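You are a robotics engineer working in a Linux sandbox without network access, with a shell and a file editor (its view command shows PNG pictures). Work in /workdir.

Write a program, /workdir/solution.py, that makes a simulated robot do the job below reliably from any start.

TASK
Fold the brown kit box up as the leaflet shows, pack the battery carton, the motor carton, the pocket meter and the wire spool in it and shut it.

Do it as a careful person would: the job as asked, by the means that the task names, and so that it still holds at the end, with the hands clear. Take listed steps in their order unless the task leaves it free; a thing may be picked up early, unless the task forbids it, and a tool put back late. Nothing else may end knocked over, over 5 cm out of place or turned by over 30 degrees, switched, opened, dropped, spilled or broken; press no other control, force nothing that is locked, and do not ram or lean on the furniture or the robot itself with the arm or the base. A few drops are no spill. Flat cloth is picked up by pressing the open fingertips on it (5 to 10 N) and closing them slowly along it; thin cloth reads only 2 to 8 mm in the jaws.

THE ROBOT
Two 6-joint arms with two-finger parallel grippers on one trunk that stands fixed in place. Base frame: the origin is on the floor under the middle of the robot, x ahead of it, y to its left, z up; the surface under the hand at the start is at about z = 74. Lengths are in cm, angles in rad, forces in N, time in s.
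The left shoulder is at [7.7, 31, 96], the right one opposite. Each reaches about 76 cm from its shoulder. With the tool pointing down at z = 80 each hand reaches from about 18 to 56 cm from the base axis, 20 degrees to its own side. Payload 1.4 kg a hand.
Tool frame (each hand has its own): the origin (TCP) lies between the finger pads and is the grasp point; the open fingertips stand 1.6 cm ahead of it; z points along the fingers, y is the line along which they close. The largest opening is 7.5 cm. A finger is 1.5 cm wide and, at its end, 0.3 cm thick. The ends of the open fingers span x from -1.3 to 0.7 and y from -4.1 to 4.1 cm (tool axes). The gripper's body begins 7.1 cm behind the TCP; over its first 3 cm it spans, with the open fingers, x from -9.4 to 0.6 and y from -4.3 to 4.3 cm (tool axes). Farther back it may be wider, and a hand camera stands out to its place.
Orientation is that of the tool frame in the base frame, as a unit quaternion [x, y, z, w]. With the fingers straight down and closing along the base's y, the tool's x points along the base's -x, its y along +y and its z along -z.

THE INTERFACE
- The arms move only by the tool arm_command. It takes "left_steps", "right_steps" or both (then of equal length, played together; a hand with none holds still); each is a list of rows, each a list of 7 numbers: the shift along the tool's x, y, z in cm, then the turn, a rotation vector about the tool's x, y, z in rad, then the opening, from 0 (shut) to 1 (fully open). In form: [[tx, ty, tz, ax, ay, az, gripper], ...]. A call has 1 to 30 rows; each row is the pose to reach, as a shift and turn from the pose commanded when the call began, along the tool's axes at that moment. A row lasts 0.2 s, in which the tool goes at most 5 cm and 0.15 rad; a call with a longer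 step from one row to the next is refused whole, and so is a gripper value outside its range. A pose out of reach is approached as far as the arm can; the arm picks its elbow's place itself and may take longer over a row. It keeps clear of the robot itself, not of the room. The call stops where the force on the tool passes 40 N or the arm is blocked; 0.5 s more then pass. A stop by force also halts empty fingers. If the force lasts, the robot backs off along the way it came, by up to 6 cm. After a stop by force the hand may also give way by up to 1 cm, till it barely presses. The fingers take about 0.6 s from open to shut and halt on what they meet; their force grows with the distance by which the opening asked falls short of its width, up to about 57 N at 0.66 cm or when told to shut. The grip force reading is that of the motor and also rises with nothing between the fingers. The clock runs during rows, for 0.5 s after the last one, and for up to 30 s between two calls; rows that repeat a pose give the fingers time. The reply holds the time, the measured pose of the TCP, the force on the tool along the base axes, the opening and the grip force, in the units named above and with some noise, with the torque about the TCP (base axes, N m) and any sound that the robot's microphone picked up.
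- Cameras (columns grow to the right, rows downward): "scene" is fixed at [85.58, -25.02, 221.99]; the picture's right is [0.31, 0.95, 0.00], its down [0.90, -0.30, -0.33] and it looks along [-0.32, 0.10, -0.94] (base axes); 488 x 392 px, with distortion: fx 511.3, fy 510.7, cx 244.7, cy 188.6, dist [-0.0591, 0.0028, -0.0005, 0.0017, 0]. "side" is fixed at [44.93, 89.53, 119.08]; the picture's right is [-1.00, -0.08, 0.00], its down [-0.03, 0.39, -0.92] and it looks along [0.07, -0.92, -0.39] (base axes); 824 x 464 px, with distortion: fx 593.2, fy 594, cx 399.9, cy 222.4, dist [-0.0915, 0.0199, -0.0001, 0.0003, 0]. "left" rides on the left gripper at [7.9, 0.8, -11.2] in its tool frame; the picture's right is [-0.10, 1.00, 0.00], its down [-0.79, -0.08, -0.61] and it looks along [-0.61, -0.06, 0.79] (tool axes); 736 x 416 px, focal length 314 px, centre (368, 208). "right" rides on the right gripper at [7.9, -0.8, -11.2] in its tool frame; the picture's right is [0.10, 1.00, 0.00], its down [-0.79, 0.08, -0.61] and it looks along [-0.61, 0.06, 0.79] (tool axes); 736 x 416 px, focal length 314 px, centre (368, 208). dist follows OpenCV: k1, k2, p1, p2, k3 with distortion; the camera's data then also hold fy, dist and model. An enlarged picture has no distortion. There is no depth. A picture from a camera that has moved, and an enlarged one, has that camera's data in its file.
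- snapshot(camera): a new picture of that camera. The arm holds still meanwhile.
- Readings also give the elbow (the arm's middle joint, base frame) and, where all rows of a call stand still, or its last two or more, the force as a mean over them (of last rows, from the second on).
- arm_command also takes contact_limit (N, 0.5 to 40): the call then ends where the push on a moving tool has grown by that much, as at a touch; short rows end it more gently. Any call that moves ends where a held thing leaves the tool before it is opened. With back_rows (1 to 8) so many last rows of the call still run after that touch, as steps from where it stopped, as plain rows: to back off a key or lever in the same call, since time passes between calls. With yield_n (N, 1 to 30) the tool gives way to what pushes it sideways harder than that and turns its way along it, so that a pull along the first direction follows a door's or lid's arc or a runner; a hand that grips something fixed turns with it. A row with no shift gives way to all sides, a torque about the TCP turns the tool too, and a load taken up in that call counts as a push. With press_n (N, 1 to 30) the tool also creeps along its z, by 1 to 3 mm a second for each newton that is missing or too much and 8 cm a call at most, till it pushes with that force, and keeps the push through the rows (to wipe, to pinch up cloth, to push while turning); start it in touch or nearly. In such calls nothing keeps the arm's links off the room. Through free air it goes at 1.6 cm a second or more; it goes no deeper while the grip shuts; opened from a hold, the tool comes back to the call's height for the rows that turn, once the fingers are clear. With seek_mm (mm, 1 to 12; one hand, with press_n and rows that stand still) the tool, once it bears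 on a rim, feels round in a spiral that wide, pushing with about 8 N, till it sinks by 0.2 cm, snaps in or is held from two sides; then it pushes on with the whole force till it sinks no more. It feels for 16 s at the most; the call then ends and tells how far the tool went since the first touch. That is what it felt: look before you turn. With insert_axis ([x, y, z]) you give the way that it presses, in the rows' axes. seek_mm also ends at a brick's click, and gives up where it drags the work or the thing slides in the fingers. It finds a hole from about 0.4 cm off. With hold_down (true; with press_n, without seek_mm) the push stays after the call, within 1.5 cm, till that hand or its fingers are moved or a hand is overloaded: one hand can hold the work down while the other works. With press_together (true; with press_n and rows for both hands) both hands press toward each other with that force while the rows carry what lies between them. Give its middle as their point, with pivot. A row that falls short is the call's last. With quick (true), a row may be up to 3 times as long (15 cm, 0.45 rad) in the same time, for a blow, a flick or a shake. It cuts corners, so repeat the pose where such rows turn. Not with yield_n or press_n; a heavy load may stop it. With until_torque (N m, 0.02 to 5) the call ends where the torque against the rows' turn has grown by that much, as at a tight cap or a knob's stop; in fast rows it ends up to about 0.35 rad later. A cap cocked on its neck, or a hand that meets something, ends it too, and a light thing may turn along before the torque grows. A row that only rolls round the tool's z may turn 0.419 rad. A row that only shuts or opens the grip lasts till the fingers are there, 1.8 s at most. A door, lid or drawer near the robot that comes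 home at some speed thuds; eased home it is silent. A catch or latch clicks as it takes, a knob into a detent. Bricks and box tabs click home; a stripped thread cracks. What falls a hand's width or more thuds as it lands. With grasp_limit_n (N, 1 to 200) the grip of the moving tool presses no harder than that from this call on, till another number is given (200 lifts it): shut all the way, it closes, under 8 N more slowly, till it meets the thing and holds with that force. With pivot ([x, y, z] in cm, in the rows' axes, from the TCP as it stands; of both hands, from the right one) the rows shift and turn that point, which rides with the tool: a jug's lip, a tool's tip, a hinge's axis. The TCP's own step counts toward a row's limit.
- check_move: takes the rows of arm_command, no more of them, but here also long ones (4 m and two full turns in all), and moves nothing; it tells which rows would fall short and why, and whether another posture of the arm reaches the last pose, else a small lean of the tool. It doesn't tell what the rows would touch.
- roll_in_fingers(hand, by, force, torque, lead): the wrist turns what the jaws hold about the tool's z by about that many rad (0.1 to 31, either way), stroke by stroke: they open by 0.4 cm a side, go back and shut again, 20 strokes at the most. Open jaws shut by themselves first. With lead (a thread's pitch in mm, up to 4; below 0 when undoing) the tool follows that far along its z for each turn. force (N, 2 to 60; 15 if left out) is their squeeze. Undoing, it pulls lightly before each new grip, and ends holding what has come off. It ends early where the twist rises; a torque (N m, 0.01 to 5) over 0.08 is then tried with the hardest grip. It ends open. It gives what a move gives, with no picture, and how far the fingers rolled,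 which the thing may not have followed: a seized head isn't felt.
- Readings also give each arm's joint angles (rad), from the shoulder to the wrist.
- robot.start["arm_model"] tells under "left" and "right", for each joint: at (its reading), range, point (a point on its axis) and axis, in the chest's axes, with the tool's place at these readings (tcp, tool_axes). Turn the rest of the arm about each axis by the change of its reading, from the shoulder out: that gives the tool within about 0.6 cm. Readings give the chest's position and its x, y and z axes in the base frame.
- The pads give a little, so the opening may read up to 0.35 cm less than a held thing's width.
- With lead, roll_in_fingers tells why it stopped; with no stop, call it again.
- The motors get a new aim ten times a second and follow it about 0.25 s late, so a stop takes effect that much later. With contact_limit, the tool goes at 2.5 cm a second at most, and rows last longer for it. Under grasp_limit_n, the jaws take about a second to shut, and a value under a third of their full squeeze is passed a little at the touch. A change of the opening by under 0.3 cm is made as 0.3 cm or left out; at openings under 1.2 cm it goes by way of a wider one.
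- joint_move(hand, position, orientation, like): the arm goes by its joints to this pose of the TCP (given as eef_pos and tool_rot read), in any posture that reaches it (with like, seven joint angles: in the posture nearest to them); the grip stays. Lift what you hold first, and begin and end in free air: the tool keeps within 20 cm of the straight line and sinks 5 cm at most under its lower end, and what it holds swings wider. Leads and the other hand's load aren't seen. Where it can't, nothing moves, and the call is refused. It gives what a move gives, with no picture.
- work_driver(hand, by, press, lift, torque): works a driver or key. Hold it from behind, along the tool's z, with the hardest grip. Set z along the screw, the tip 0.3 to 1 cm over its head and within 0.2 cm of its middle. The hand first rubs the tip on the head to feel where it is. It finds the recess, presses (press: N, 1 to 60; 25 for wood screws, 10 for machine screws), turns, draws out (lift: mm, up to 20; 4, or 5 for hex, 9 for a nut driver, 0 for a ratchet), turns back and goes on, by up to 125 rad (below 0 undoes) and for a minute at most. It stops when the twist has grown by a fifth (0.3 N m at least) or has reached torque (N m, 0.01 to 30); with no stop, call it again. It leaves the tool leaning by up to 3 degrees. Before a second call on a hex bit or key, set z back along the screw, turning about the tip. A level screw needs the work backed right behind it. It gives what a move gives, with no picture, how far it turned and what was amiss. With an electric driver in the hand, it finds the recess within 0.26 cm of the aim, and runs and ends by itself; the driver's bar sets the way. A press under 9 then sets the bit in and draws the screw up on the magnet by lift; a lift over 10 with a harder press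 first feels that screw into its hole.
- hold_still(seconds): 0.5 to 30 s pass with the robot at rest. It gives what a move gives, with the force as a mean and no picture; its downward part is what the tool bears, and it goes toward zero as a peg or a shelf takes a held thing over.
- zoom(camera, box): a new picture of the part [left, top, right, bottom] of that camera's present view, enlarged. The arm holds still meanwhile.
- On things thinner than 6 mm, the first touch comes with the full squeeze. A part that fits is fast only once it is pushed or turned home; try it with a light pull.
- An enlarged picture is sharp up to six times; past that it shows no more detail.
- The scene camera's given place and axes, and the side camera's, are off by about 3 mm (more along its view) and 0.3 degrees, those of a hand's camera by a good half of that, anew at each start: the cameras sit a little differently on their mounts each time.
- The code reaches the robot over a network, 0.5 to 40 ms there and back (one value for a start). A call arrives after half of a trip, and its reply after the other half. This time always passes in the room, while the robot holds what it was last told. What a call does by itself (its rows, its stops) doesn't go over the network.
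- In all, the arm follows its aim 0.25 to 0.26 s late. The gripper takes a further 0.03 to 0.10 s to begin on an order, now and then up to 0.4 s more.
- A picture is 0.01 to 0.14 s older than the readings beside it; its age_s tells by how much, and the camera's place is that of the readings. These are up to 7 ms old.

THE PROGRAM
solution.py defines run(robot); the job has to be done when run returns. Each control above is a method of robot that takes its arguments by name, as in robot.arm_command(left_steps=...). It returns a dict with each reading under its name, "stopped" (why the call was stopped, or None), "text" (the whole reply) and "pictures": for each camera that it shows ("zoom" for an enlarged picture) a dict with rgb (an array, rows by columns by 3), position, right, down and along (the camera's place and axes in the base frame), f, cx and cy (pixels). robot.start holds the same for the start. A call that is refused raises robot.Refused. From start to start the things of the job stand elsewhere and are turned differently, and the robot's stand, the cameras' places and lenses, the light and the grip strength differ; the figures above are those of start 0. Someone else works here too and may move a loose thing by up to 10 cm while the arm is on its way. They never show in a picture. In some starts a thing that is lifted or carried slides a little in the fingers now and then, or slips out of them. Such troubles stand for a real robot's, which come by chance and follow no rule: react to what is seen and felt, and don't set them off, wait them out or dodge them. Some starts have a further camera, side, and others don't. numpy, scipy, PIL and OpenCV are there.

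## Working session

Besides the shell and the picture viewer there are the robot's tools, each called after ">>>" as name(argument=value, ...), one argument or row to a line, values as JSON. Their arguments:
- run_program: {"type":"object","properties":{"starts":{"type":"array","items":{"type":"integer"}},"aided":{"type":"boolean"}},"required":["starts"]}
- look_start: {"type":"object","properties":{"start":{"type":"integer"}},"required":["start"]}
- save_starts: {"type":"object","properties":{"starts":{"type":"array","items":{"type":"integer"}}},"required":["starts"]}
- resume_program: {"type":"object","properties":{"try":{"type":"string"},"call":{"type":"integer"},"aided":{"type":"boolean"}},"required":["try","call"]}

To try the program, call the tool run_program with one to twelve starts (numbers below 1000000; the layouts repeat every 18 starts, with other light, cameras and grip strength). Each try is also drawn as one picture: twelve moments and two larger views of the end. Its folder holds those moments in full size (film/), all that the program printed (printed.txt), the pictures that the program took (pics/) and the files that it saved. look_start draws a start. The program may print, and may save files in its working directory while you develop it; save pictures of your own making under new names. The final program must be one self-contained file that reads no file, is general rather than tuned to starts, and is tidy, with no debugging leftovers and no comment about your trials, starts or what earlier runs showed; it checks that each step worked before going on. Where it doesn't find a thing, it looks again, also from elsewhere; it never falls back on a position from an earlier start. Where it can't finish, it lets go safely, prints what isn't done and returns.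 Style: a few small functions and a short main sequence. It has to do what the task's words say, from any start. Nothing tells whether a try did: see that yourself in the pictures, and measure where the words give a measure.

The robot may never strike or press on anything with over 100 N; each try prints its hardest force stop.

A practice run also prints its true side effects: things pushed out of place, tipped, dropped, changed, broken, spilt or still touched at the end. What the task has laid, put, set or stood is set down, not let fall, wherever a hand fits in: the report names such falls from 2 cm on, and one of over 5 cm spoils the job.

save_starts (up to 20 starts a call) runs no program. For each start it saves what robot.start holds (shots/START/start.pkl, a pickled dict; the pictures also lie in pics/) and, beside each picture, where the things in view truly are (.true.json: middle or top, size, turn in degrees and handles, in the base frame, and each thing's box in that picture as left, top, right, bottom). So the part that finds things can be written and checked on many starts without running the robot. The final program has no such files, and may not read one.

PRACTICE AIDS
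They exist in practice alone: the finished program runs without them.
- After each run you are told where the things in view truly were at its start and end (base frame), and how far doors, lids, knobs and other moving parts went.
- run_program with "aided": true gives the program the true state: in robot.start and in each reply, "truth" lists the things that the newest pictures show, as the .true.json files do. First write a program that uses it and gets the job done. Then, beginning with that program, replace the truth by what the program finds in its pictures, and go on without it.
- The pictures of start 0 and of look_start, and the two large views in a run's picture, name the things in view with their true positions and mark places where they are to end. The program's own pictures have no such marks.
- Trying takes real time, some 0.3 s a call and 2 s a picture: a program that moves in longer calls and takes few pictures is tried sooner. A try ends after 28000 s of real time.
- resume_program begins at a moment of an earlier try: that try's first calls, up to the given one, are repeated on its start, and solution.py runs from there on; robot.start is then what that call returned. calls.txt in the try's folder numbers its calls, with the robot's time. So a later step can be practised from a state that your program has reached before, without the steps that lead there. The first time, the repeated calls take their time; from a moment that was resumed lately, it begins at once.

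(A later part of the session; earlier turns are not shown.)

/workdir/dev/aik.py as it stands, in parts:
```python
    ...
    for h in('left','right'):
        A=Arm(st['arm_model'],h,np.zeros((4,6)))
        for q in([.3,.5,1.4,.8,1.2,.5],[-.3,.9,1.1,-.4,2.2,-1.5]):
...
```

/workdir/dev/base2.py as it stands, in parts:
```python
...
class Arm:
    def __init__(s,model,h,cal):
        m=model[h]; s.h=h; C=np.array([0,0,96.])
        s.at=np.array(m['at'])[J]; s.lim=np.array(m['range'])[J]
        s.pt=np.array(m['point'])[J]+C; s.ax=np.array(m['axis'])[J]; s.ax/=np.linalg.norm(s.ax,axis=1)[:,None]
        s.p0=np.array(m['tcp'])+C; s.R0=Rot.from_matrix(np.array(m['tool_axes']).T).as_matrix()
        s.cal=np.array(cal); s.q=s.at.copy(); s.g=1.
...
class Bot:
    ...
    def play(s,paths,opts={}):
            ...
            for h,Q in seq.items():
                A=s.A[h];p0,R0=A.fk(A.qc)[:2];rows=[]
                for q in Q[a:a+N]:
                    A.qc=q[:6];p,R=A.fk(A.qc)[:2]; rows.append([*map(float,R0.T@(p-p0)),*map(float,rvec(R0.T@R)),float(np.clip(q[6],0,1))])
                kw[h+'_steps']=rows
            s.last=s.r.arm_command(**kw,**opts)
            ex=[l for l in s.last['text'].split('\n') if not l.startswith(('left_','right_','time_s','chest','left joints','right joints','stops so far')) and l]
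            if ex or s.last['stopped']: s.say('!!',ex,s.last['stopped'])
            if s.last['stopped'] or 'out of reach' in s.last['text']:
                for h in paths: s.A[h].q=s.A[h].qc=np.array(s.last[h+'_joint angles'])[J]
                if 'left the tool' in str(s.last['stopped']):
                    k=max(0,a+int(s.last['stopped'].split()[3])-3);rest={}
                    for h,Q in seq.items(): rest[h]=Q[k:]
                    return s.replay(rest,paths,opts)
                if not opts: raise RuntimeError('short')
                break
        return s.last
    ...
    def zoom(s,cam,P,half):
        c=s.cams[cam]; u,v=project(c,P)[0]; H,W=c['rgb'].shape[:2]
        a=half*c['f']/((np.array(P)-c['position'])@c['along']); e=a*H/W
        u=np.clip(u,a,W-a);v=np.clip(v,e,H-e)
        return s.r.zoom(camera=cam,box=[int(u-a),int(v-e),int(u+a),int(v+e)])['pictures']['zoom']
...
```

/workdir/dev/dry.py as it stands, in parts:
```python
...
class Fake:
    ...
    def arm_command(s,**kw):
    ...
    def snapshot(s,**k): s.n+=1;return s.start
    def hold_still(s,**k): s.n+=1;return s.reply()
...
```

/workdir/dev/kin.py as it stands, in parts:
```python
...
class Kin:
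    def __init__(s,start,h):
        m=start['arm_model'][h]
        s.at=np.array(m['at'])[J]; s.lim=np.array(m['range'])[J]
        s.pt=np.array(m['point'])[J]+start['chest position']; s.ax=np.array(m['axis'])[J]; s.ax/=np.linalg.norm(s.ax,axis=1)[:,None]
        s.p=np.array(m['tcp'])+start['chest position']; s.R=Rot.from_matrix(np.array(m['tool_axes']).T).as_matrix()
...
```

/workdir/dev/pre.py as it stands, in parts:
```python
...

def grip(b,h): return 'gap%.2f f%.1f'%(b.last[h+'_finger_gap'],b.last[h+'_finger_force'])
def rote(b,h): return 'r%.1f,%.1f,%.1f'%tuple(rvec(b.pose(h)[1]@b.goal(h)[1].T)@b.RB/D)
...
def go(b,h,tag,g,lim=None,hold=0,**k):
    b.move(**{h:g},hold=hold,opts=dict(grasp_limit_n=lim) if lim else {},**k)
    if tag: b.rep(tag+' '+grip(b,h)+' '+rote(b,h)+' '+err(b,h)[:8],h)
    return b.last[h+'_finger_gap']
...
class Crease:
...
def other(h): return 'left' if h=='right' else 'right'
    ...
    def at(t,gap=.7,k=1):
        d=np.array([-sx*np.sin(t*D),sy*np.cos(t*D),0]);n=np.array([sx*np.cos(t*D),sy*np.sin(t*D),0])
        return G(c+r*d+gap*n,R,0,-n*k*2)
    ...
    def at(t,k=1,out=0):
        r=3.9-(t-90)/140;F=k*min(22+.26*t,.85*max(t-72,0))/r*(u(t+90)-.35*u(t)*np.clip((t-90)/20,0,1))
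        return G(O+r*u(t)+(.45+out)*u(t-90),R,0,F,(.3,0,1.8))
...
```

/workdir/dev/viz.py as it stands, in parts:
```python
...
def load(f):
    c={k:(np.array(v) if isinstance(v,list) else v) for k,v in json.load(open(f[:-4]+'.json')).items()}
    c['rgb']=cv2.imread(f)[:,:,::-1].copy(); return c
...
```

View /workdir/tmp/a.png

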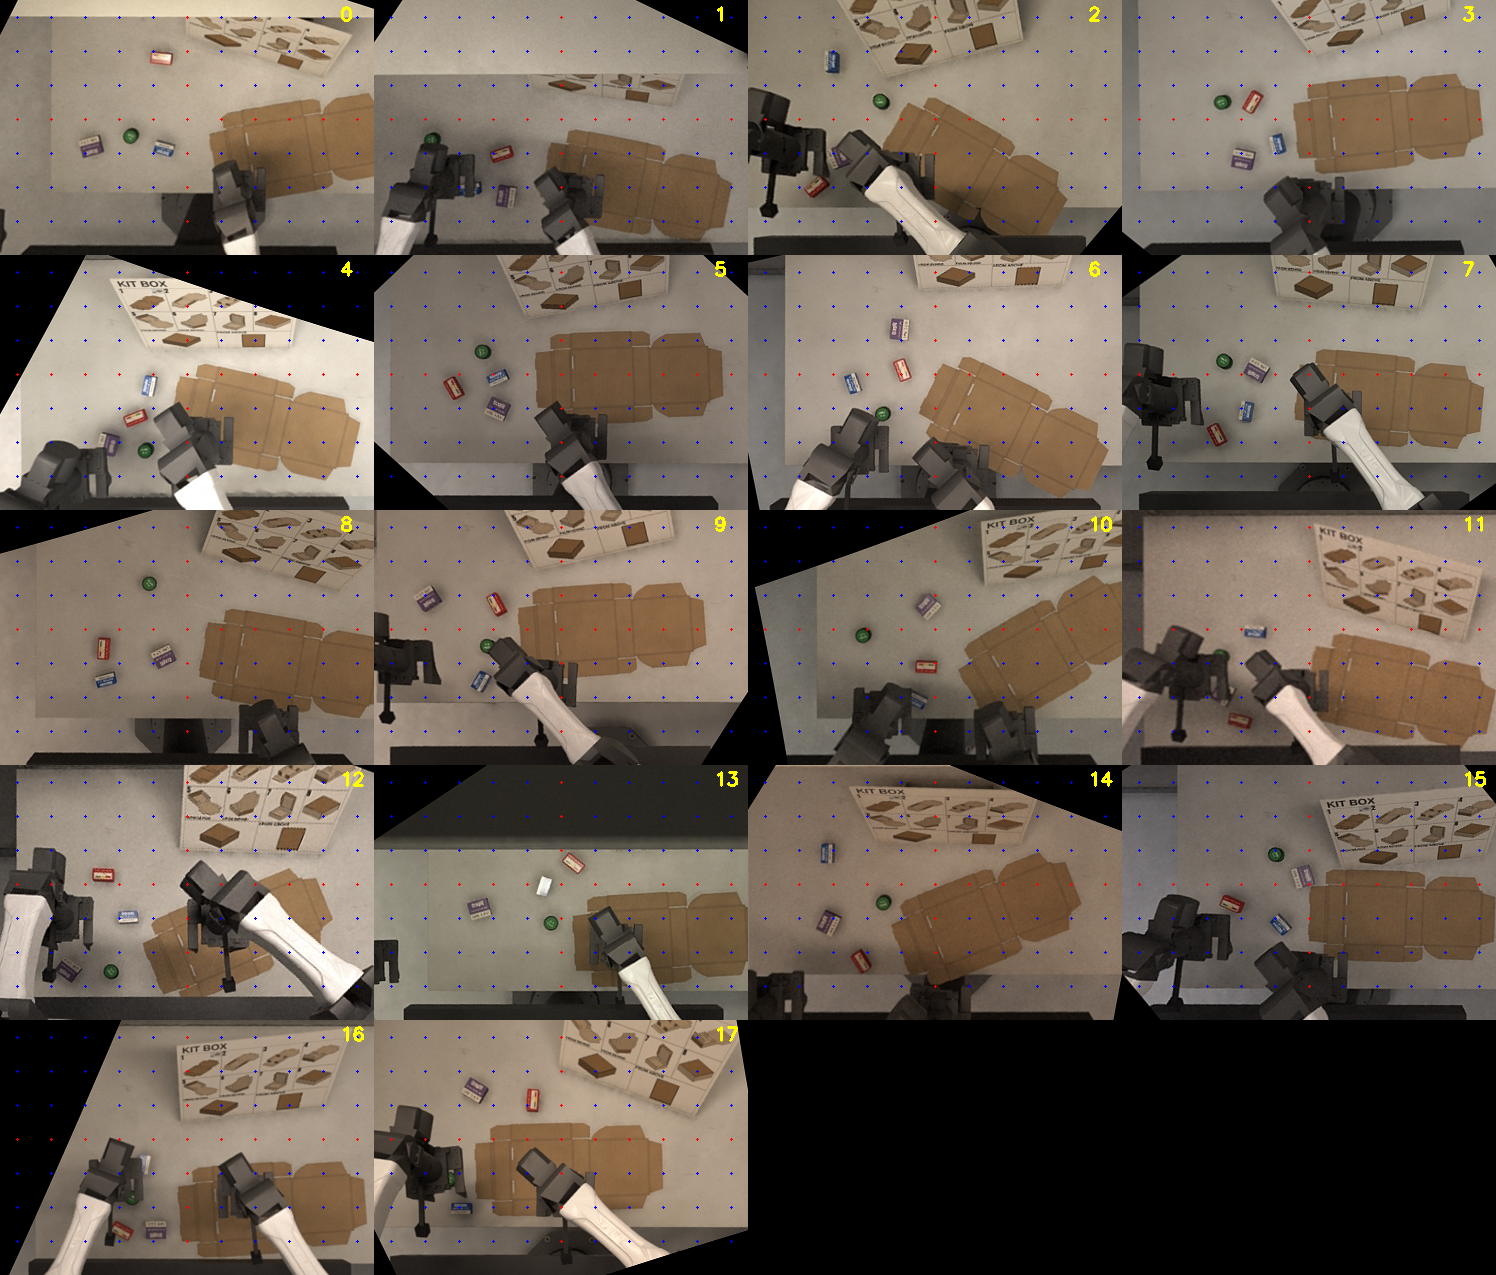

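```bash
cd /workdir; cat dev/outline.py dev/fitcal.py dev/fitcal2.py dev/e2.py; ls runs | head -20 | tr '\n' ' '; cat start0/pics/000_scene.json
```

```text
import numpy as np
HALF=[(0,19.27),(3.02,19.27),(3.2,19.58),(6.33,19.58),(6.5,19.27),(8.08,19.27),(8.38,14.08),(8.77,14.08),(8.77,8.92),(8.96,8.92),(8.96,14.82),(12.23,14.82),(13.24,12.88),(13.24,8.92),(13.44,8.92),(13.44,-8.92),(13.24,-8.92),(13.24,-12.38),(12.23,-14.35),(8.96,-14.35),(8.96,-8.92),(8.65,-8.92),(8.65,-14.04),(8.27,-14.04),(8.27,-14.62),(8.9,-14.75),(10.0,-15.4),(10.75,-16.3),(12.2,-18.98),(12.2,-29.06),(8.27,-30.58),(8.27,-31.3),(7.67,-31.3),(6.54,-35.25),(0,-35.25)]
OUT=np.array(HALF[1:-1]+[(-x,y) for x,y in HALF[-2:0:-1]])
import sys;sys.path.insert(0,'/workdir/dev')
from viz import *
from outline import *
import pickle
exec(open('/workdir/dev/base0.py').read());exec(open('/workdir/dev/kin.py').read())
from scipy.optimize import least_squares
def samples(step=.4):
    P=[];N=[]
    for a,b in zip(OUT,np.roll(OUT,-1,0)):
        L=np.linalg.norm(b-a)
        if L<1.2: continue
        d=(b-a)/L;n=np.array([-d[1],d[0]])
        for t in np.arange(.4,L-.3,step):
            p=a+d*t
            if cv2.pointPolygonTest(OUT.astype(np.float32),tuple(p+n*.7),False)>0: continue
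            P.append(p);N.append(n)
    return np.c_[P,np.zeros(len(P))],np.c_[N,np.zeros(len(P))]
SP,SN=samples()
def cam_with(c,x):
    Q=rodr(x[:3]);d=dict(c);d['position']=c['position']+x[3:6]
    for k in('right','down','along'): d[k]=Q@c[k]
    return d
def measure(c,f,P,N,rng):
    H,W=f.shape[:2]
    uv=project(c,P);T=np.cross(N,[0,0,1.]);t=project(c,P+.05*T)-uv;n=np.c_[-t[:,1],t[:,0]];n/=np.linalg.norm(n,axis=1)[:,None]
    n*=np.sign(((project(c,P+.05*N)-uv)*n).sum(1))[:,None]
    s=np.arange(-rng-4,rng+4.1,.5)
    X=(uv[:,None]+s[None,:,None]*n[:,None]).astype(np.float32)
    v=cv2.remap(f,X[...,0],X[...,1],cv2.INTER_LINEAR)
    ok=((P-c['position'])@c['along']>3)&(X[...,0].min(1)>0)&(X[...,0].max(1)<W-1)&(X[...,1].min(1)>0)&(X[...,1].max(1)<H-1)
    br=(v[...,0]-v[...,2])/(v[...,0]+v[...,2]+20)
    g=br[:,:-8]-br[:,8:]; g[(v[:,:-8,0]<45)|(v[:,8:,0]<45)]=0
    g=g[:,4:-4];k=g.argmax(1);r=np.arange(len(k))
    ok&=g[r,k]>.1
    idx=k[:,None]+8+np.arange(-4,5); gg=np.clip(br[r[:,None],idx-1]-br[r[:,None],idx+1],0,None)**2
    off=(gg*s[idx]).sum(1)/(gg.sum(1)+1e-9)
    return uv+off[:,None]*n,n,ok
def fitpic(c,O,RB):
    f=cv2.GaussianBlur(c['rgb'].astype(np.float32),(0,0),.8)
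    x=np.zeros(6);N=SN@RB.T
    for rng,pr in((25,1),(15,.5),(8,.2),(4,.05),(3,.05)):
        P=O+SP@RB.T;P[:,2]=np.where(((c['position']-P)*N).sum(1)>0,74.0,74.28)
        m,n,ok=measure(cam_with(c,x),f,P,N,rng)
        res=lambda x:np.r_[((project(cam_with(c,x),P[ok])-m[ok])*n[ok]).sum(1),x[:3]*50*pr,x[3:]*2*pr]
        s=least_squares(res,x,loss='cauchy',f_scale=rng/5);x=s.x
    return x,P[ok],m[ok],n[ok],np.median(np.abs(s.fun)),np.sqrt(np.diag(np.linalg.inv(s.jac.T@s.jac)))
if __name__=='__main__':
  for st in(14,17,2):
    log,start=pickle.load(open(f'runs/004_start{st}/cal.pkl','rb'))
    T={t['name']:t for t in start['truth']};box=T['brown kit box']; O=np.array(box['centre']); RB=rz(box['yaw']+180)
    for L in log:
        c=L['pic'];x,P,m,n,med,sd=fitpic(c,O,RB)
        L.update(x=x,P=P,m=m,n=n,sd=sd,med=med)
        tcp=c['position']+x[3:]+rodr(x[:3])@(L['p']-c['position'])
        if st==14: print(L['h'][0],len(P),'%.2f'%med,'rot',np.degrees(x[:3]),'tool',np.degrees(L['R'].T@x[:3]),'tcp',tcp-L['p'],'sd%.1f'%np.degrees(sd[:3].max()))
    pickle.dump((log,start),open(f'tmp/cal{st}.pkl','wb'))
import sys;sys.path.insert(0,'/workdir/dev')
from fitcal import *
def grav(K,q):
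    p,R,Jm,P=K.fk(q,True); A=Jm[3:].T
    cs=[(P[1]+P[2])/2,(P[2]+P[3])/2,(P[3]+P[4])/2,p+R@[-4.4,0,-10]]; ms=[1.47,.98,.5,1.0]; first=[1,2,3,5]
    t=np.zeros(6)
    for c,m,f in zip(cs,ms,first):
        for j in range(f+1): t[j]+=A[j]@np.cross((c-P[j])/100,[0,0,-9.81*m])
    return t
def sk(v): return np.array([[0,-v[2],v[1]],[v[2],0,-v[0]],[-v[1],v[0],0]])
D=np.pi/180
def tw(c,p): # [rot about p, shift] -> camera delta
    return np.block([[np.eye(3),np.zeros((3,3))],[-sk(c-p),np.eye(3)]])
for st in(14,17,2):
  log,start=pickle.load(open(f'tmp/cal{st}.pkl','rb'))
  T={t['name']:t for t in start['truth']};O=np.array(T['brown kit box']['centre'])
  K={h:Kin(start,h) for h in('left','right')}
  log=[L for L in log if L['med']<.2]
  for L in log:
      k=K[L['h']];g=grav(k,L['q']);_,_,Jm,_=k.fk(L['q'],True);sg=np.sign(L['qc']-L['q']);c=L['pic']['position']
      f=lambda x:((project(cam_with(L['pic'],x),L['P'])-L['m'])*L['n']).sum(1)
      Jx=np.array([(f(L['x']+e*1e-5)-f(L['x']))/1e-5 for e in np.eye(6)]).T
      C=np.linalg.inv(Jx.T@Jx)+np.diag([(.05*D)**2]*3+[.03**2]*3); L['W']=np.linalg.cholesky(np.linalg.inv(C)).T
      Jc=tw(c,L['p'])@np.vstack([Jm[3:],Jm[:3]]); RR=np.kron(np.eye(2),L['R'])
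      L['F']=dict(off=Jc*D,cam=RR*[.2*D,.2*D,.2*D,.2,.2,.2],sag=Jc*g*[1,.1,.1,1,1,1]*D,base=tw(c,k.pt[0])*[D,D,D,.5,.5,.5],bl=Jc*sg*D*.3,gain=Jc*(L['q']-k.at)*D,
        tool=tw(c,L['p'])@RR*[D,D,D,.3,.3,.3],gs=Jc*np.tanh(g/.2)*D)
      L['B']=(tw(c,O)*[D*.3,0,D*.3,.03,.03,0])[:,2:5]
  for use in('off cam','off cam sag','off cam base','off cam sag base','off cam sag base bl','off cam sag base gain','off cam sag base tool','off cam gs base','off cam sag base bl tool gain'):
      u=use.split();n=6*len(u)
      def row(L):
          A=np.zeros((6,2*n+3));i=int(L['h']=='left');A[:,i*n:i*n+n]=np.hstack([L['F'][k] for k in u]);A[:,-3:]=L['B'];return A
      A=[row(L) for L in log];w=np.ones(len(log))
      for _ in range(6):
          M=np.vstack([a*L['W']@r for a,L,r in zip(w,log,A)]+[np.eye(2*n+3)]);y=np.concatenate([a*L['W']@L['x'] for a,L in zip(w,log)]+[np.zeros(2*n+3)])
          x=np.linalg.lstsq(M,y,rcond=None)[0]
          chi=np.array([np.linalg.norm(L['W']@(r@x-L['x'])) for L,r in zip(log,A)]);w=1/np.sqrt(1+(chi/4)**2)
      print(st,use,'chi med %.2f'%np.median(chi),'prior %.1f'%(x@x))
      if use=='off cam sag base bl':
          for y in x[:-3].reshape(2,-1,6): print('   ',*y)
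      if use=='off cam sag base': print('CAL%d='%st,np.round(x[:-3].reshape(2,-1,6),3).tolist(),x[-3:]*[.3,.03,.03])
def run(robot):
    b=Bot(robot); b.cams=robot.start['pictures']
    T={t['name']:t for t in robot.start['truth']}
    box=T['brown kit box']; c=np.array(box['centre']); RB=rz(box['yaw']+180)
    K={h:Kin(robot.start,h) for h in b.cmd}
    rng=np.random.default_rng(1)
    park={'left':np.array([28,45,98.]),'right':np.array([25,-55,98.])}
    log=[]
    for h,o in(('right','left'),('left','right')):
        b.move(**{o:(park[o],DOWN,1)})
        q=np.array(b.last[h+'_joint angles'])[J]
        n=0
        for _ in range(3000):
            sg=1 if h=='left' else -1
            R=rodr(np.r_[rng.uniform(-.7,.7,2),0])@rz(rng.uniform(-90,90)-sg*40)@DOWN
            look=R@[-.61,0,.79]; look=R@[-.45,0,.89]
            if look[2]>-.6: continue
            aim=c+RB@[rng.uniform(-6,6),rng.uniform(-12,12),0]
            p=aim-look*rng.uniform(20,30)-R@[7.9,0,-11.2]
            if p[2]<81 or (p+R@[-9.4,0,-7])[2]<84 or p[0]>52 or p[0]<24: continue
            p0,R0,_=b.cmd[h]; rv=rvec(R0.T@R); qq=q; ok=True
            for k in np.linspace(0,1,8)[1:]:
                qq,e=K[h].ik(p0+(p-p0)*k,R0@rodr(rv*k),qq,15)
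                if e>.05 or K[h].margin(qq)<.08 or qq[2]<.4: ok=False;break
            if not ok: continue
            q=qq
            r=b.move(**{h:(p,R,1)},hold=2)
            pic=robot.snapshot(camera=h)['pictures'][h]
            qr=np.array(r[h+'_joint angles'])[J]
            pf,Rf=K[h].fk(qr); pr,Rr=b.pose(h)
            print(h,'err',pr-p,'rerr',np.degrees(rvec(Rr@R.T)),'dq',np.degrees(qr-q),'fk',pf-pr,np.degrees(rvec(Rf@Rr.T)),r[h+'_contact_force'],[k for k in r if 'reach' in k])
            log.append(dict(h=h,q=qr,qc=q,p=pr,R=Rr,pic=pic))
            n+=1
            if n==16: break
        b.move(**{h:(np.array([34,sg*20,96.]),DOWN,1)})
    pickle.dump((log,robot.start),open('cal.pkl','wb'))
002_start2 003_start3 004_start14 004_start17 004_start2 005_start14 006_start17 007_start17 008_start17 009_start17 010_start17 011_start17 012_start17 013_start17 014_start17 015_start17 016_start17 017_start17 018_start17 019_start17 {"position": [85.58, -25.02, 221.99], "right": [0.3137, 0.9495, 0.0], "down": [0.8954, -0.2959, -0.3326], "along": [-0.3158, 0.1044, -0.9431], "f": 511.3, "cx": 244.7, "cy": 188.6, "fy": 510.7, "dist": [-0.0591, 0.0028, -0.0005, 0.0017, 0], "model": "radial", "age_s": 0.026}
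```

```bash
cd /workdir; mkdir -p src; python3 - <<'E'
import pickle
for s in (0,4,11,16):
    st=pickle.load(open(f'shots/{s}/start.pkl','rb'));print([k for k in st if 'chest' in k],st['chest position'] if 'chest position' in st else '',st['left_eef_pos'],st['right_eef_pos'],st['pictures']['scene']['position'],st['pictures']['scene']['rgb'].shape)
E
cat > src/a_core.py <<'E'
"""Fold the kit box as the leaflet shows, pack the four things in it and shut it.

Lengths are in cm, forces in N, moments in N cm and angles in degrees. Goals are given in a frame
that stands on the table. The box's frame has its origin in the middle of the floor, y toward the
front wall and x toward the side that is far from the robot.
"""
from dataclasses import dataclass, field, replace

import cv2
import numpy as np
from scipy.optimize import least_squares
from scipy.spatial.transform import Rotation

DEG = np.pi / 180
X, Y, Z = np.eye(3)
TABLE_Z = 74.0
DOWN = np.diag([-1.0, 1.0, -1.0])                   # fingers straight down, closing along y
TIP = (0.1, 0.0, 1.8)                               # between the fingertips, in the tool's frame
OPEN = 7.5
JOINTS = [0, 1, 3, 4, 5, 6]
STIFFNESS = np.array([80, 80, 80, 10, 10, 10.0])    # of the joints, N m per rad
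HULL = np.array([(0, 4, 1.8), (0, -4, 1.8), (-9.4, 4.3, -7), (-9.4, -4.3, -7), (0.6, 4.3, -7),
                 (0.6, -4.3, -7), (10, 0, -11), (-7.5, 0, -17), (-4.4, 0, -20)])
PARK = {'left': (27, 44, 20), 'right': (25, -52, 20)}


class Trouble(Exception):
    """A step did not come out as it should."""


# ---------------------------------------------------------------- geometry

def turn(axis, degrees=1 / DEG):
    return cv2.Rodrigues(np.asarray(axis, float) * degrees * DEG)[0]


def rx(degrees):
    return turn(X, degrees)


def ry(degrees):
    return turn(Y, degrees)


def rz(degrees):
    return turn(Z, degrees)


def rotvec(R):
    return Rotation.from_matrix(R).as_rotvec()


def sin(degrees):
    return np.sin(degrees * DEG)


def cos(degrees):
    return np.cos(degrees * DEG)


def bearing(across, along):
    return np.arctan2(across, along) / DEG


def length(v):
    return np.linalg.norm(v, axis=-1)


class Frame:
    """A place and heading on the table."""

    def __init__(self, x, y, yaw):
        self.x, self.y, self.yaw = x, y, yaw
        self.origin, self.R = np.array([x, y, TABLE_Z]), rz(yaw)

    def world(self, p):
        return self.origin + np.asarray(p, float) @ self.R.T

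    def local(self, p):
        return (p - self.origin) @ self.R

    def shifted(self, x, y, yaw=0):
        return Frame(*self.world((x, y, 0))[:2], self.yaw + yaw)

    def near(self, other, distance, degrees):
        return length(self.origin - other.origin) < distance and abs(self.yaw - other.yaw) < degrees


TABLE = Frame(0, 0, 0)


@dataclass
class Goal:
    """The tool's point `point` stands at `p`; there it exerts the force F and the moment M."""
    p: np.ndarray
    R: np.ndarray
    gap: float = 0.0
    F: np.ndarray = field(default=(0, 0, 0))
    M: np.ndarray = field(default=(0, 0, 0))
    point: np.ndarray = field(default=TIP)

    def __post_init__(self):
        self.p, self.F, self.M, self.point = (np.array(v, float) for v in (self.p, self.F, self.M, self.point))

    def but(self, **changes):
        return replace(self, **changes)

    def by(self, *shift, **changes):
        return replace(self, p=self.p + shift, **changes)

    def slack(self, **changes):
        return replace(self, F=(0, 0, 0), M=(0, 0, 0), **changes)

    def above(self, z):
        return self.slack(p=(*self.p[:2], max(z, self.p[2])))

    def about(self, point):
        """The same goal, told for another point of the tool."""
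        d = self.R @ (point - self.point)
        return replace(self, p=self.p + d, M=self.M - np.cross(d, self.F), point=point)

    def moved(self, R, shift):
        return replace(self, p=R @ self.p + shift, R=R @ self.R, F=R @ self.F, M=R @ self.M)


# ---------------------------------------------------------------- arms

class Arm:
    """Kinematics of one arm, with the errors that the calibration finds."""

    def __init__(self, hand, start):
        model, chest = start['arm_model'][hand], np.array(start['chest position'])
        self.zero, self.limits = np.array(model['at'])[JOINTS], np.array(model['range'])[JOINTS]
        self.points, self.axes = np.array(model['point'])[JOINTS] + chest, np.array(model['axis'])[JOINTS]
        self.axes /= length(self.axes)[:, None]
        self.tcp = np.array(model['tcp']) + chest
        self.tool = Rotation.from_matrix(np.array(model['tool_axes']).T).as_matrix()
        self.errors = np.zeros((4, 6))      # joint offsets, sag, the stand's pose, the camera's mount
        self.q = self.sent = self.zero      # the goal's joint angles, and those last commanded
        self.trim = np.zeros(6)             # added to the command against the joints' friction
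        self.goal = Goal(self.tcp, self.tool, OPEN, point=(0, 0, 0))

    def nominal(self, q):
        """The TCP's place and axes as they would be read, and the joints' axes and places."""
        R, t, axes, points = np.eye(3), np.zeros(3), [], []
        for axis, point, angle in zip(self.axes, self.points, q - self.zero):
            axes.append(R @ axis)
            points.append(R @ point + t)
            Q = turn(axis * angle)
            R, t = R @ Q, t + R @ (point - Q @ point)
        return R @ self.tcp + t, R @ self.tool, np.array(axes), np.array(points)

    def weight(self, q):
        """Rough torque of the arm's own weight on each joint."""
        p, R, axes, points = self.nominal(q)
        centres = [*(points[1:4] + points[2:5]) / 2, p + R @ (-4.4, 0, -10)]
        torque = np.zeros(6)
        for centre, kg, n in zip(centres, (1.47, 0.98, 0.5, 1.0), (2, 3, 4, 6)):
            d = centre - points[:n]
            torque[:n] += 0.0981 * kg * (axes[:n, 1] * d[:, 0] - axes[:n, 0] * d[:, 1])
        return torque

    def actual(self, q):
        """Like `nominal`, but where the hand truly is."""
        offset, sag, stand, _ = self.errors
        p, R, axes, points = self.nominal(q + DEG * (offset + sag * self.weight(q) * (1, .1, .1, 1, 1, 1)))
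        Q = turn(stand[:3], 1)
        return self.points[0] + Q @ (p - self.points[0]) + stand[3:] / 2, Q @ R, axes, points

    def solve(self, goal, q, margin=0.02):
        """Joint angles near q for a goal in the base frame, or None."""
        for _ in range(40):
            p, R, axes, points = self.actual(q)
            error = np.r_[goal.p - goal.R @ goal.point - p, 20 * rotvec(goal.R @ R.T)]
            if length(error) < 0.01:
                break
            J = np.vstack([np.cross(axes, p - points).T, 20 * axes.T])
            step = np.linalg.solve(J.T @ J + 0.5 * np.eye(6), J.T @ error)
            q = np.clip(q + step * min(1, 0.4 / abs(step).max()), *(self.limits + (margin, -margin)).T)
        return q if length(error) < 0.3 else None

    def posture(self, goal, margin=0.02):
        """Joint angles for a goal that may be far from the present pose, or None."""
        for roll in (0, 1.5, -1.5):
            q = self.solve(goal, np.array([0, 0.7, 1.4, 0.9, 1.57, roll]), margin)
            if q is not None and q[2] > 0.45:
                return q
        return None

    def command(self, q, goal):
        """Joint angles to command so that the soft joints exert the goal's force and moment."""
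        _, _, axes, points = self.actual(q)
        return q + self.trim + (np.cross(axes, goal.p - points) @ goal.F + axes @ goal.M) / 100 / STIFFNESS

    def hull(self, q):
        p, R = self.actual(q)[:2]
        return p + HULL @ R.T

    def rows(self, path):
        """Rows of arm_command for a list of (joint angles, gap)."""
        p0, R0 = self.nominal(self.sent)[:2]
        poses = [(*self.nominal(step[:6])[:2], step[6]) for step in path]
        self.sent = path[-1][:6]
        return [np.r_[(p - p0) @ R0, rotvec(R0.T @ R), np.clip(gap / OPEN, 0, 1)].tolist() for p, R, gap in poses]

    def rows_needed(self, q0, q1, cm=4.6, rad=0.14):
        (p0, R0), (p1, R1) = self.nominal(q0[:6])[:2], self.nominal(q1[:6])[:2]
        return int(np.ceil(max(1, length(p1 - p0) / cm, length(rotvec(R0.T @ R1)) / rad)))


class Bot:
    """Moves the hands to goals in `frame` and takes pictures."""

    def __init__(self, robot):
        self.robot, self.reading, self.heard = robot, robot.start, ''
        self.arms = {hand: Arm(hand, robot.start) for hand in ('left', 'right')}
        self.frame = self.box = TABLE
        self.scene_error = np.eye(3), np.zeros(3)

    def joints(self, hand):
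        return np.array(self.reading[hand + '_joint angles'])[JOINTS]

    def gap(self, hand):
        return self.reading[hand + '_finger_gap']

    def goal(self, hand):
        """The hand's last goal, in the present frame."""
        return self.arms[hand].goal.moved(self.frame.R.T, self.frame.local(0))

    def where(self, hand, point=None):
        """Where a point of the tool (by default the last goal's) truly is, in the present frame."""
        p, R = self.arms[hand].actual(self.joints(hand))[:2]
        return self.frame.local(p + R @ (self.arms[hand].goal.point if point is None else point))

    def to_world(self, goal):
        return goal.moved(self.frame.R, self.frame.origin)

    def reaches(self, hand, *goals, margin=0.06):
        return all(self.arms[hand].posture(self.to_world(goal), margin) is not None for goal in goals)

    def line(self, hand, goals, speed, spin):
        """(joint angles, goal) for every 0.2 s of a straight way through the goals."""
        arm = self.arms[hand]
        a, q, path = arm.goal, arm.q, []
        for b in map(self.to_world, goals if isinstance(goals, list) else [goals]):
            a = a.about(b.point)
            twist = rotvec(a.R.T @ b.R)
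            n = max(1, length(b.p - a.p) * 5 / speed, length(twist) * 5 / spin / DEG, length(b.F - a.F) / 4)
            for t in np.linspace(0, 1, int(np.ceil(n)) + 1)[1:]:
                mix = {k: (1 - t) * getattr(a, k) + t * getattr(b, k) for k in ('p', 'gap', 'F', 'M')}
                goal = b.but(R=a.R @ turn(twist * t), **mix)
                q = arm.solve(goal, q)
                if q is None:
                    raise Trouble(f'the {hand} hand cannot reach {goal.p.round(1)}')
                path.append((q, goal))
            a = b
        return path

    def move(self, hand, goals, other=None, speed=15, spin=35, hold=0, grip=None):
        """Move a hand straight through its goals, and with it the other hand through `other`."""
        paths = {hand: self.line(hand, goals, speed, spin)}
        if other is not None:
            paths[opposite(hand)] = self.line(opposite(hand), other, speed, spin)
        n = max(map(len, paths.values()))
        self.play({h: [path[min(len(path), -(-k * len(path) // n)) - 1] for k in range(1, n + hold + 1)]
                   for h, path in paths.items()}, grip)
        return self.gap(hand)

    def play(self, paths, grip=None):
        steps = {h: [np.r_[self.arms[h].sent, self.arms[h].goal.gap]] for h in paths}
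        for stage in zip(*paths.values()):
            ends = {h: np.r_[self.arms[h].command(q, goal), goal.gap] for h, (q, goal) in zip(paths, stage)}
            n = max(self.arms[h].rows_needed(steps[h][-1], ends[h]) for h in paths)
            for h in paths:
                steps[h] += list(np.linspace(steps[h][-1], ends[h], n + 1)[1:])
        for h in paths:
            self.arms[h].q, self.arms[h].goal = paths[h][-1]
        extra = {'grasp_limit_n': grip} if grip else {}
        for first in range(1, len(steps[h]), 30):
            self.reading = self.robot.arm_command(
                **{h + '_steps': self.arms[h].rows(steps[h][first:first + 30]) for h in paths}, **extra)
            self.heard += ''.join(line for line in self.reading['text'].split('\n') if 'heard' in line)
            if self.reading['stopped'] or 'out of reach' in self.reading['text']:
                return self.halted(paths, grip)

    def halted(self, paths, grip):
        """After a stop the command is where the hand stands; card that slips from a pad is no cause to give up."""
        for h in paths:
            self.arms[h].sent = self.joints(h)
        if 'left the tool' in str(self.reading['stopped']):
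            return self.play({h: path[-1:] * 2 for h, path in paths.items()}, grip)
        for h in paths:
            arm = self.arms[h]
            arm.q, arm.goal = arm.sent, Goal(*arm.actual(arm.sent)[:2], arm.goal.gap, point=(0, 0, 0))
        raise Trouble(self.reading['stopped'] or 'a pose was out of reach')

    def swing(self, hand, goal, floor=0):
        """Go to a goal through free air by the joints, with the fingertips not below `floor`."""
        arm, goal = self.arms[hand], self.to_world(goal)
        start, end = arm.goal.about(goal.point), arm.posture(goal)
        if end is None:
            raise Trouble(f'the {hand} hand cannot reach {goal.p.round(1)}')
        arm.trim, path = np.zeros(6), []
        for t in np.linspace(0, 1, arm.rows_needed(arm.q, end, 3.5, 0.125) + 1)[1:]:
            q = arm.q + t * (end - arm.q)
            p, R = arm.actual(q)[:2]
            step = Goal(p + R @ goal.point, R, start.gap + t * (goal.gap - start.gap), point=goal.point)
            lifted = arm.solve(step.above(TABLE_Z + floor), q)
            path.append((q if lifted is None else lifted, step))
        self.play({hand: path + [(end, goal)]})

    def rise(self, hand, z):
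        here = self.goal(hand).about(np.array(TIP))
        if here.p[2] < z - 0.3:
            self.move(hand, [here.slack(), here.above(z)])

    def hop(self, hand, goal, z=8):
        """Go up to the height z, over and down to the goal."""
        self.rise(hand, z)
        self.swing(hand, goal.above(z), z)
        if goal.p[2] < z:
            self.move(hand, goal)

    def settle(self, hand, within=0.08):
        """Take out what the joints' friction leaves between a free hand and its goal."""
        arm = self.arms[hand]
        for _ in range(4):
            if length(self.where(hand) - self.goal(hand).p) < within:
                break
            arm.trim = np.clip(arm.trim + 0.8 * (arm.q - self.joints(hand)), -0.04, 0.04)
            self.move(hand, self.goal(hand))

    def park(self, *hands):
        frame, self.frame = self.frame, TABLE
        for hand in hands or self.arms:
            self.rise(hand, 9)
            self.swing(hand, Goal(PARK[hand], DOWN, self.arms[hand].goal.gap), 9)
        self.frame = frame

    def wait(self, seconds):
        self.reading = self.robot.hold_still(seconds=seconds)

    def hand_picture(self, hand):
        picture = self.robot.snapshot(camera=hand)['pictures'][hand]
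        return hand_camera(self.arms[hand], self.joints(hand), picture)

    def scene_picture(self, centre, radius):
        """An enlarged picture from above of the table round `centre`."""
        camera = self.robot.start['pictures']['scene']
        height, width = camera['rgb'].shape[:2]
        half = min(radius * camera['f'] / ((centre - camera['position']) @ camera['along']), height / 2 - 1)
        half = np.array([half * width / height, half])
        middle = np.clip(project(camera, centre), half, (width, height) - half)
        box = np.r_[middle - half, middle + half].astype(int).tolist()
        return moved_camera(self.robot.zoom(camera='scene', box=box)['pictures']['zoom'], *self.scene_error)


def opposite(hand):
    return 'left' if hand == 'right' else 'right'


E
cat > src/b_see.py <<'E'
# ---------------------------------------------------------------- cameras

def project(camera, points):
    d = np.asarray(points) - camera['position']
    depth = np.maximum(d @ camera['along'], 1e-3)
    x, y = d @ camera['right'] / depth, d @ camera['down'] / depth
    if 'dist' in camera:
        k1, k2, p1, p2, k3 = camera['dist']
        r2 = np.minimum(x * x + y * y, 2)
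        k = 1 + k1 * r2 + k2 * r2 ** 2 + k3 * r2 ** 3
        x, y = x * k + 2 * p1 * x * y + p2 * (r2 + 2 * x * x), y * k + p1 * (r2 + 2 * y * y) + 2 * p2 * x * y
    return np.stack([camera['cx'] + camera['f'] * x, camera['cy'] + camera.get('fy', camera['f']) * y], -1)


def moved_camera(camera, R, shift):
    return {**camera, 'position': R @ camera['position'] + shift, **{k: R @ camera[k] for k in ('right', 'down', 'along')}}


def hand_camera(arm, q, picture):
    """The picture, with its camera where it truly was."""
    (p0, R0), (p, R), mount = arm.nominal(q)[:2], arm.actual(q)[:2], arm.errors[3]
    Q = R @ turn(mount[:3], 0.2) @ R0.T
    return moved_camera(picture, Q, p + R @ (R0.T @ (picture['position'] - p0) + 0.2 * mount[3:]) - Q @ picture['position'])


def sample(image, pixels):
    """The image's values at the pixels, NaN outside it."""
    flat = pixels.astype(np.float32).reshape(-1, pixels.shape[-2], 2)
    values = cv2.remap(image, flat, None, cv2.INTER_LINEAR, borderValue=(np.nan,) * 4)
    return values.reshape(pixels.shape[:-1] + image.shape[2:])


def table_grid(centre, radius, step, z=0):
    ticks = np.arange(-round(radius / step), round(radius / step) + 1) * step
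    x, y = np.meshgrid(centre[0] + ticks, centre[1] + ticks)
    return np.stack([x, y, 0 * x + TABLE_Z + z], -1)


def smoothed(picture):
    return cv2.GaussianBlur(picture['rgb'].astype(np.float32), (0, 0), 0.8)


# ---------------------------------------------------------------- finding the card by its outline

HALF_BLANK = [(3.02, 19.27), (3.2, 19.58), (6.33, 19.58), (6.5, 19.27), (8.08, 19.27), (8.38, 14.08), (8.77, 14.08),
              (8.96, 14.82), (12.23, 14.82), (13.24, 12.88), (13.24, 8.92), (13.44, 8.92), (13.44, -8.92),
              (13.24, -8.92), (13.24, -12.38), (12.23, -14.35), (8.96, -14.35), (8.27, -14.04), (8.27, -14.62),
              (8.9, -14.75), (10.0, -15.4), (10.75, -16.3), (12.2, -18.98), (12.2, -29.06), (8.27, -30.58),
              (8.27, -31.3), (7.67, -31.3), (6.54, -35.25)]
BLANK = np.array(HALF_BLANK + [(-x, y) for x, y in HALF_BLANK[::-1]])


def outline(corners, height, keep=lambda x, y: True):
    """Rows of (point, direction, outward normal) along a clockwise outline."""
    rows = []
    for a, b in zip(corners, np.roll(corners, -1, 0)):
        d = (b - a) / length(b - a)
        if length(b - a) > 1.2:
            rows += [((*a + t * d, height), (*d, 0), (-d[1], d[0], 0))
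                     for t in np.arange(0.4, length(b - a) - 0.3, 0.4) if keep(*a + t * d)]
    return np.array(rows)


FLAT = outline(BLANK, 0.28, lambda x, y: not (7.5 < abs(x) < 9.5 and 13.5 < abs(y) < 15.5))
ENDS = outline(BLANK, 0.28, lambda x, y: y < -15 or y > 15.5)
LID = outline(BLANK, 0.28, lambda x, y: y < -15)
TRAY = outline(np.array([(-8.79, 9.29), (8.79, 9.29), (8.79, -8.9), (-8.79, -8.9)]), 5.0, lambda x, y: y > -8)


def placed(edges, frame, camera):
    """The outline in the base frame; of a face that is turned to the camera, it is the foot that shows."""
    edges = edges @ frame.R.T
    edges[:, 0] += frame.origin
    facing = ((camera['position'] - edges[:, 0]) * edges[:, 2]).sum(1) > 0
    edges[facing, 0, 2] = TABLE_Z
    return edges


def brownness(picture):
    rgb = smoothed(picture)
    return np.where(rgb[..., 0] > 35, (rgb[..., 0] - rgb[..., 2]) / (rgb[..., 0] + rgb[..., 2] + 20), np.nan)


def search_outline(picture, edges, guess, radius, yaws):
    """The frame, to about 0.5 cm, at which the outline best follows the picture's brown edges."""
    step, reach = 0.5, 76
    grid = table_grid(guess.origin, radius + reach * step, step)
    brown = sample(brownness(picture), project(picture, grid))
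    slope = np.nan_to_num(np.stack(np.gradient(brown)[::-1], -1))
    slope = cv2.GaussianBlur(slope / np.maximum(1, length(slope) / 0.06)[..., None], (0, 0), 1.3)
    best = -np.inf, guess
    for yaw in guess.yaw + yaws:
        points, _, normals = placed(edges, Frame(guess.x, guess.y, yaw), picture).transpose(1, 0, 2)
        rays = points - picture['position']
        cells = ((points + rays * (TABLE_Z - points[:, 2:]) / rays[:, 2:] - guess.origin) / step).round().astype(int)
        pattern = np.zeros((2 * reach + 1, 2 * reach + 1, 2), np.float32)
        np.add.at(pattern, (cells[:, 1] + reach, cells[:, 0] + reach), -normals[:, :2])
        _, score, _, (i, j) = cv2.minMaxLoc(cv2.matchTemplate(slope, pattern, cv2.TM_CCORR))
        if score > best[0]:
            best = score, Frame(*grid[j + reach, i + reach, :2], yaw)
    return best[1]


def find_edges(brown, camera, edges, span):
    """Pixels within `span` of the outline where brown ends, the normals there, and which were found."""
    points, along, outward = edges.transpose(1, 0, 2)
    pixels = project(camera, points)
    normals = (project(camera, points + 0.05 * along) - pixels)[:, ::-1] * (1, -1)
    normals *= np.sign(((project(camera, points + 0.05 * outward) - pixels) * normals).sum(1))[:, None]
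    normals /= length(normals)[:, None] + 1e-12
    ticks = np.arange(-span - 4, span + 4.1, 0.5)
    profile = sample(brown, pixels[:, None] + ticks[:, None] * normals[:, None])
    drop = np.nan_to_num(profile[:, 4:-12] - profile[:, 12:-4])
    row, near = np.arange(len(pixels))[:, None], drop.argmax(1)[:, None] + np.arange(4, 13)
    weight = np.nan_to_num(profile[row, near - 1] - profile[row, near + 1]).clip(0) ** 2
    offset = (weight * ticks[near]).sum(1) / (weight.sum(1) + 1e-9)
    return pixels + offset[:, None] * normals, normals, drop.max(1) > 0.08


def fit_outline(picture, model, size, spans):
    """Fit `model`, which maps `size` numbers of about unit spread to a camera and an outline.

    Returns the numbers, the share of the outline that was seen, and the (points, pixels, normals) of it.
    """
    brown, x = brownness(picture), np.zeros(size)
    for span in spans:
        pixels, normals, found = find_edges(brown, *model(x), span)

        def misses(x):
            camera, edges = model(x)
            return np.r_[((project(camera, edges[:, 0]) - pixels) * normals).sum(1)[found], x * span / 10]
        x = least_squares(misses, x, loss='cauchy', f_scale=span / 5, x_scale=1.0, diff_step=None).x
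    found[found] = abs(misses(x)[:-size]) < 1.2
    return x, found.mean(), (model(x)[1][found, 0], pixels[found], normals[found])


def fit_frame(picture, edges, guess, radius=14, yaws=np.arange(-30, 31, 2)):
    """The frame of the outline in a picture, and the share of the outline that was seen."""
    rough = search_outline(picture, edges, guess, radius, yaws)
    x, share, _ = fit_outline(picture, lambda x: (picture, placed(edges, rough.shifted(*x), picture)), 3, (8, 4, 3))
    return rough.shifted(*x), share


def find_box(bot, edges):
    """Look for the box from above, and if that fails with either hand; it becomes the present frame."""
    middle = edges[:, 0].mean(0)
    for source in ('scene', 'wide', 'right', 'left'):
        if source == 'scene':
            picture = bot.scene_picture(bot.box.world(middle), length(edges[:, 0] - middle).max() + 3)
        elif source == 'wide':
            bot.park()
            picture = bot.scene_picture(bot.box.world(middle), 45)
        else:
            picture = look_down(bot, source, bot.box.world(middle), 30)
            bot.park(source)
        frame, share = fit_frame(picture, edges, bot.box)
        if share > 0.45:
            bot.frame = bot.box = frame
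            return frame
    raise Trouble('the box is not to be seen')


def look_down(bot, hand, spot, distance):
    """A picture of a spot on the table, from as steeply above as the hand's camera gets."""
    arm, frame, bot.frame = bot.arms[hand], bot.frame, TABLE
    heading = bearing(*(spot - arm.points[0])[1::-1])
    for lean in (10, 0, -10, -20, -30):
        R = rz(heading) @ ry(lean) @ DOWN
        goal = Goal(spot - TABLE.origin - R @ (np.array([-0.4, 0, 0.92]) * distance), R, OPEN, point=(7.9, 0, -11.2))
        if bot.reaches(hand, goal):
            break
    bot.rise(hand, 8)
    bot.swing(hand, goal.about(np.array(TIP)), 5)
    bot.frame = frame
    return bot.hand_picture(hand)


E
cat > src/c_cal.py <<'E'
# ---------------------------------------------------------------- calibration against the flat blank

def camera_model(picture, frame, degrees, cm):
    """For fit_outline: the blank lies still and the camera turns and shifts."""
    edges = placed(FLAT, frame, picture)

    def model(x):
        R = turn(x[:3], degrees)
        return moved_camera(picture, R, picture['position'] - R @ picture['position'] + x[3:] * cm), edges
    return model


def find_blank(bot):
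    """Find the flat blank, wherever it lies, and correct the scene camera's pose by its known size."""
    bot.box, _ = fit_frame(bot.scene_picture(TABLE.world((42, -15, 0)), 60), FLAT, Frame(42, -10, 0), 32, np.arange(-60, 61, 2))
    find_box(bot, FLAT)
    bot.scene_error = np.eye(3), np.zeros(3)
    picture = bot.scene_picture(bot.box.world((0, -8, 0)), 31)
    x, _, _ = fit_outline(picture, camera_model(picture, bot.box, 0.1, 0.2), 6, (4, 3))
    R = turn(x[:3], 0.1)
    bot.scene_error = R, picture['position'] - R @ picture['position'] + x[3:] * 0.2


def in_free_air(hull, far):
    """Clear of the table and what lies on it, of the robot's front, and of what stands beyond x = far."""
    x, height = hull[:, 0], hull[:, 2] - TABLE_Z
    return height.min() > 6 and ((x > 21) | (height > 20)).all() and (x < far + 0.4 * height).all()


def viewpoints(bot, hand, count):
    """Varied poses over the working area from which the hand's camera sees much of the blank."""
    arm, random, start = bot.arms[hand], np.random.default_rng(1), bot.robot.start
    points = bot.box.world(FLAT[:, 0])
    far, side = max(points[:, 0].max(), 47), 1 if hand == 'left' else -1
    height, width = start['pictures'][hand]['rgb'].shape[:2]
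    for _ in range(6000):
        R = turn([*random.uniform(-0.8, 0.8, 2), 0]) @ rz(random.uniform(-110, 110) - 30 * side) @ DOWN
        goal = Goal(random.uniform((26, side * 12 - 26, TABLE_Z + 7), (50, side * 12 + 20, TABLE_Z + 18)), R, OPEN)
        Q = R @ arm.tool.T
        camera = moved_camera(start['pictures'][hand], Q, goal.p - R @ TIP - Q @ arm.tcp)
        pixels = project(camera, points)
        seen = (pixels > 10).all(1) & (pixels < (width - 10, 0.7 * height)).all(1)
        seen &= length(points - camera['position']) < 2.2 * (camera['position'][2] - TABLE_Z)
        q = arm.posture(goal, 0.12) if seen.mean() > 0.45 else None
        if q is not None and all(in_free_air(arm.hull(s), far) for s in np.linspace(arm.q, q, 8)[1:]):
            yield goal.by(0, 0, -TABLE_Z)
            count -= 1
            if not count:
                return


def fit_arm(arm, views):
    def misses(errors):
        arm.errors = errors.reshape(4, 6)
        each = [((project(hand_camera(arm, q, picture), points) - pixels) * normals).sum(1)
                for q, picture, (points, pixels, normals) in views]
        return np.concatenate([*each, errors * np.repeat((0.4, 1.2, 1.0, 1.2), 6)])
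    arm.errors = least_squares(misses, arm.errors.ravel(), loss='soft_l1', f_scale=1.5, ftol=1e-4).x.reshape(4, 6)


def calibrate_arm(bot, hand):
    """The motors' readings are degrees off: learn where the hand truly is from its camera's views of the blank."""
    arm, views, bot.frame = bot.arms[hand], [], TABLE
    for goal in viewpoints(bot, hand, 16):
        bot.swing(hand, goal)
        bot.wait(0.5)
        q, raw = bot.joints(hand), bot.robot.snapshot(camera=hand)['pictures'][hand]
        picture = hand_camera(arm, q, raw)
        if len(views) < 3:
            seen = search_outline(picture, FLAT, bot.box, 7, np.arange(-12, 13, 2))
            R = bot.box.R @ seen.R.T
            picture = moved_camera(picture, R, bot.box.origin - R @ seen.origin)
        _, share, edges = fit_outline(picture, camera_model(picture, bot.box, 3, 1.5), 6, (16, 8, 4, 3))
        if share > 0.3:
            views.append((q, raw, edges))
            if len(views) in (1, 2, 3, 5, 8):
                fit_arm(arm, views)
    bot.park(hand)
    if len(views) < 8:
        raise Trouble(f'the {hand} camera does not see the blank')
    fit_arm(arm, views)


def calibrate(bot):
    """Park both hands, find the blank and calibrate each arm; again if the blank was moved meanwhile."""
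    for hand, arm in bot.arms.items():
        place = TABLE.world(PARK[hand]) - DOWN @ TIP
        bot.reading = bot.robot.joint_move(hand=hand, position=place.tolist(), orientation=[0, 1, 0, 0])
        arm.goal = Goal(place, DOWN, OPEN, point=(0, 0, 0))
        arm.q = arm.sent = arm.solve(arm.goal, bot.joints(hand))
    find_blank(bot)
    for hand in bot.arms:
        for _ in range(3):
            before = bot.box
            try:
                calibrate_arm(bot, hand)
            except Trouble:
                bot.park(hand)
            else:
                if find_box(bot, FLAT).near(before, 0.15, 0.3):
                    break
            find_box(bot, FLAT)
        else:
            raise Trouble(f'the {hand} arm could not be calibrated')


E
```

```text
['chest position', 'chest axes'] [0.01, 0.0, 96.01] [27.48, 45.01, 98.04] [35.72, -16.84, 95.22] [ 85.58 -25.02 221.99] (392, 488, 3)
['chest position', 'chest axes'] [-0.02, 0.01, 95.97] [28.56, 17.26, 100.5] [32.61, -7.27, 95.1] [ 56.6  -20.2  176.51] (392, 488, 3)
['chest position', 'chest axes'] [0.01, 0.0, 96.0] [29.46, 15.76, 101.53] [26.75, -5.37, 95.22] [ 26.53 -42.44 216.56] (392, 488, 3)
['chest position', 'chest axes'] [0.02, -0.0, 96.0] [34.74, 18.24, 95.12] [30.98, -12.28, 100.08] [ 38.74   4.78 212.  ] (392, 488, 3)
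```

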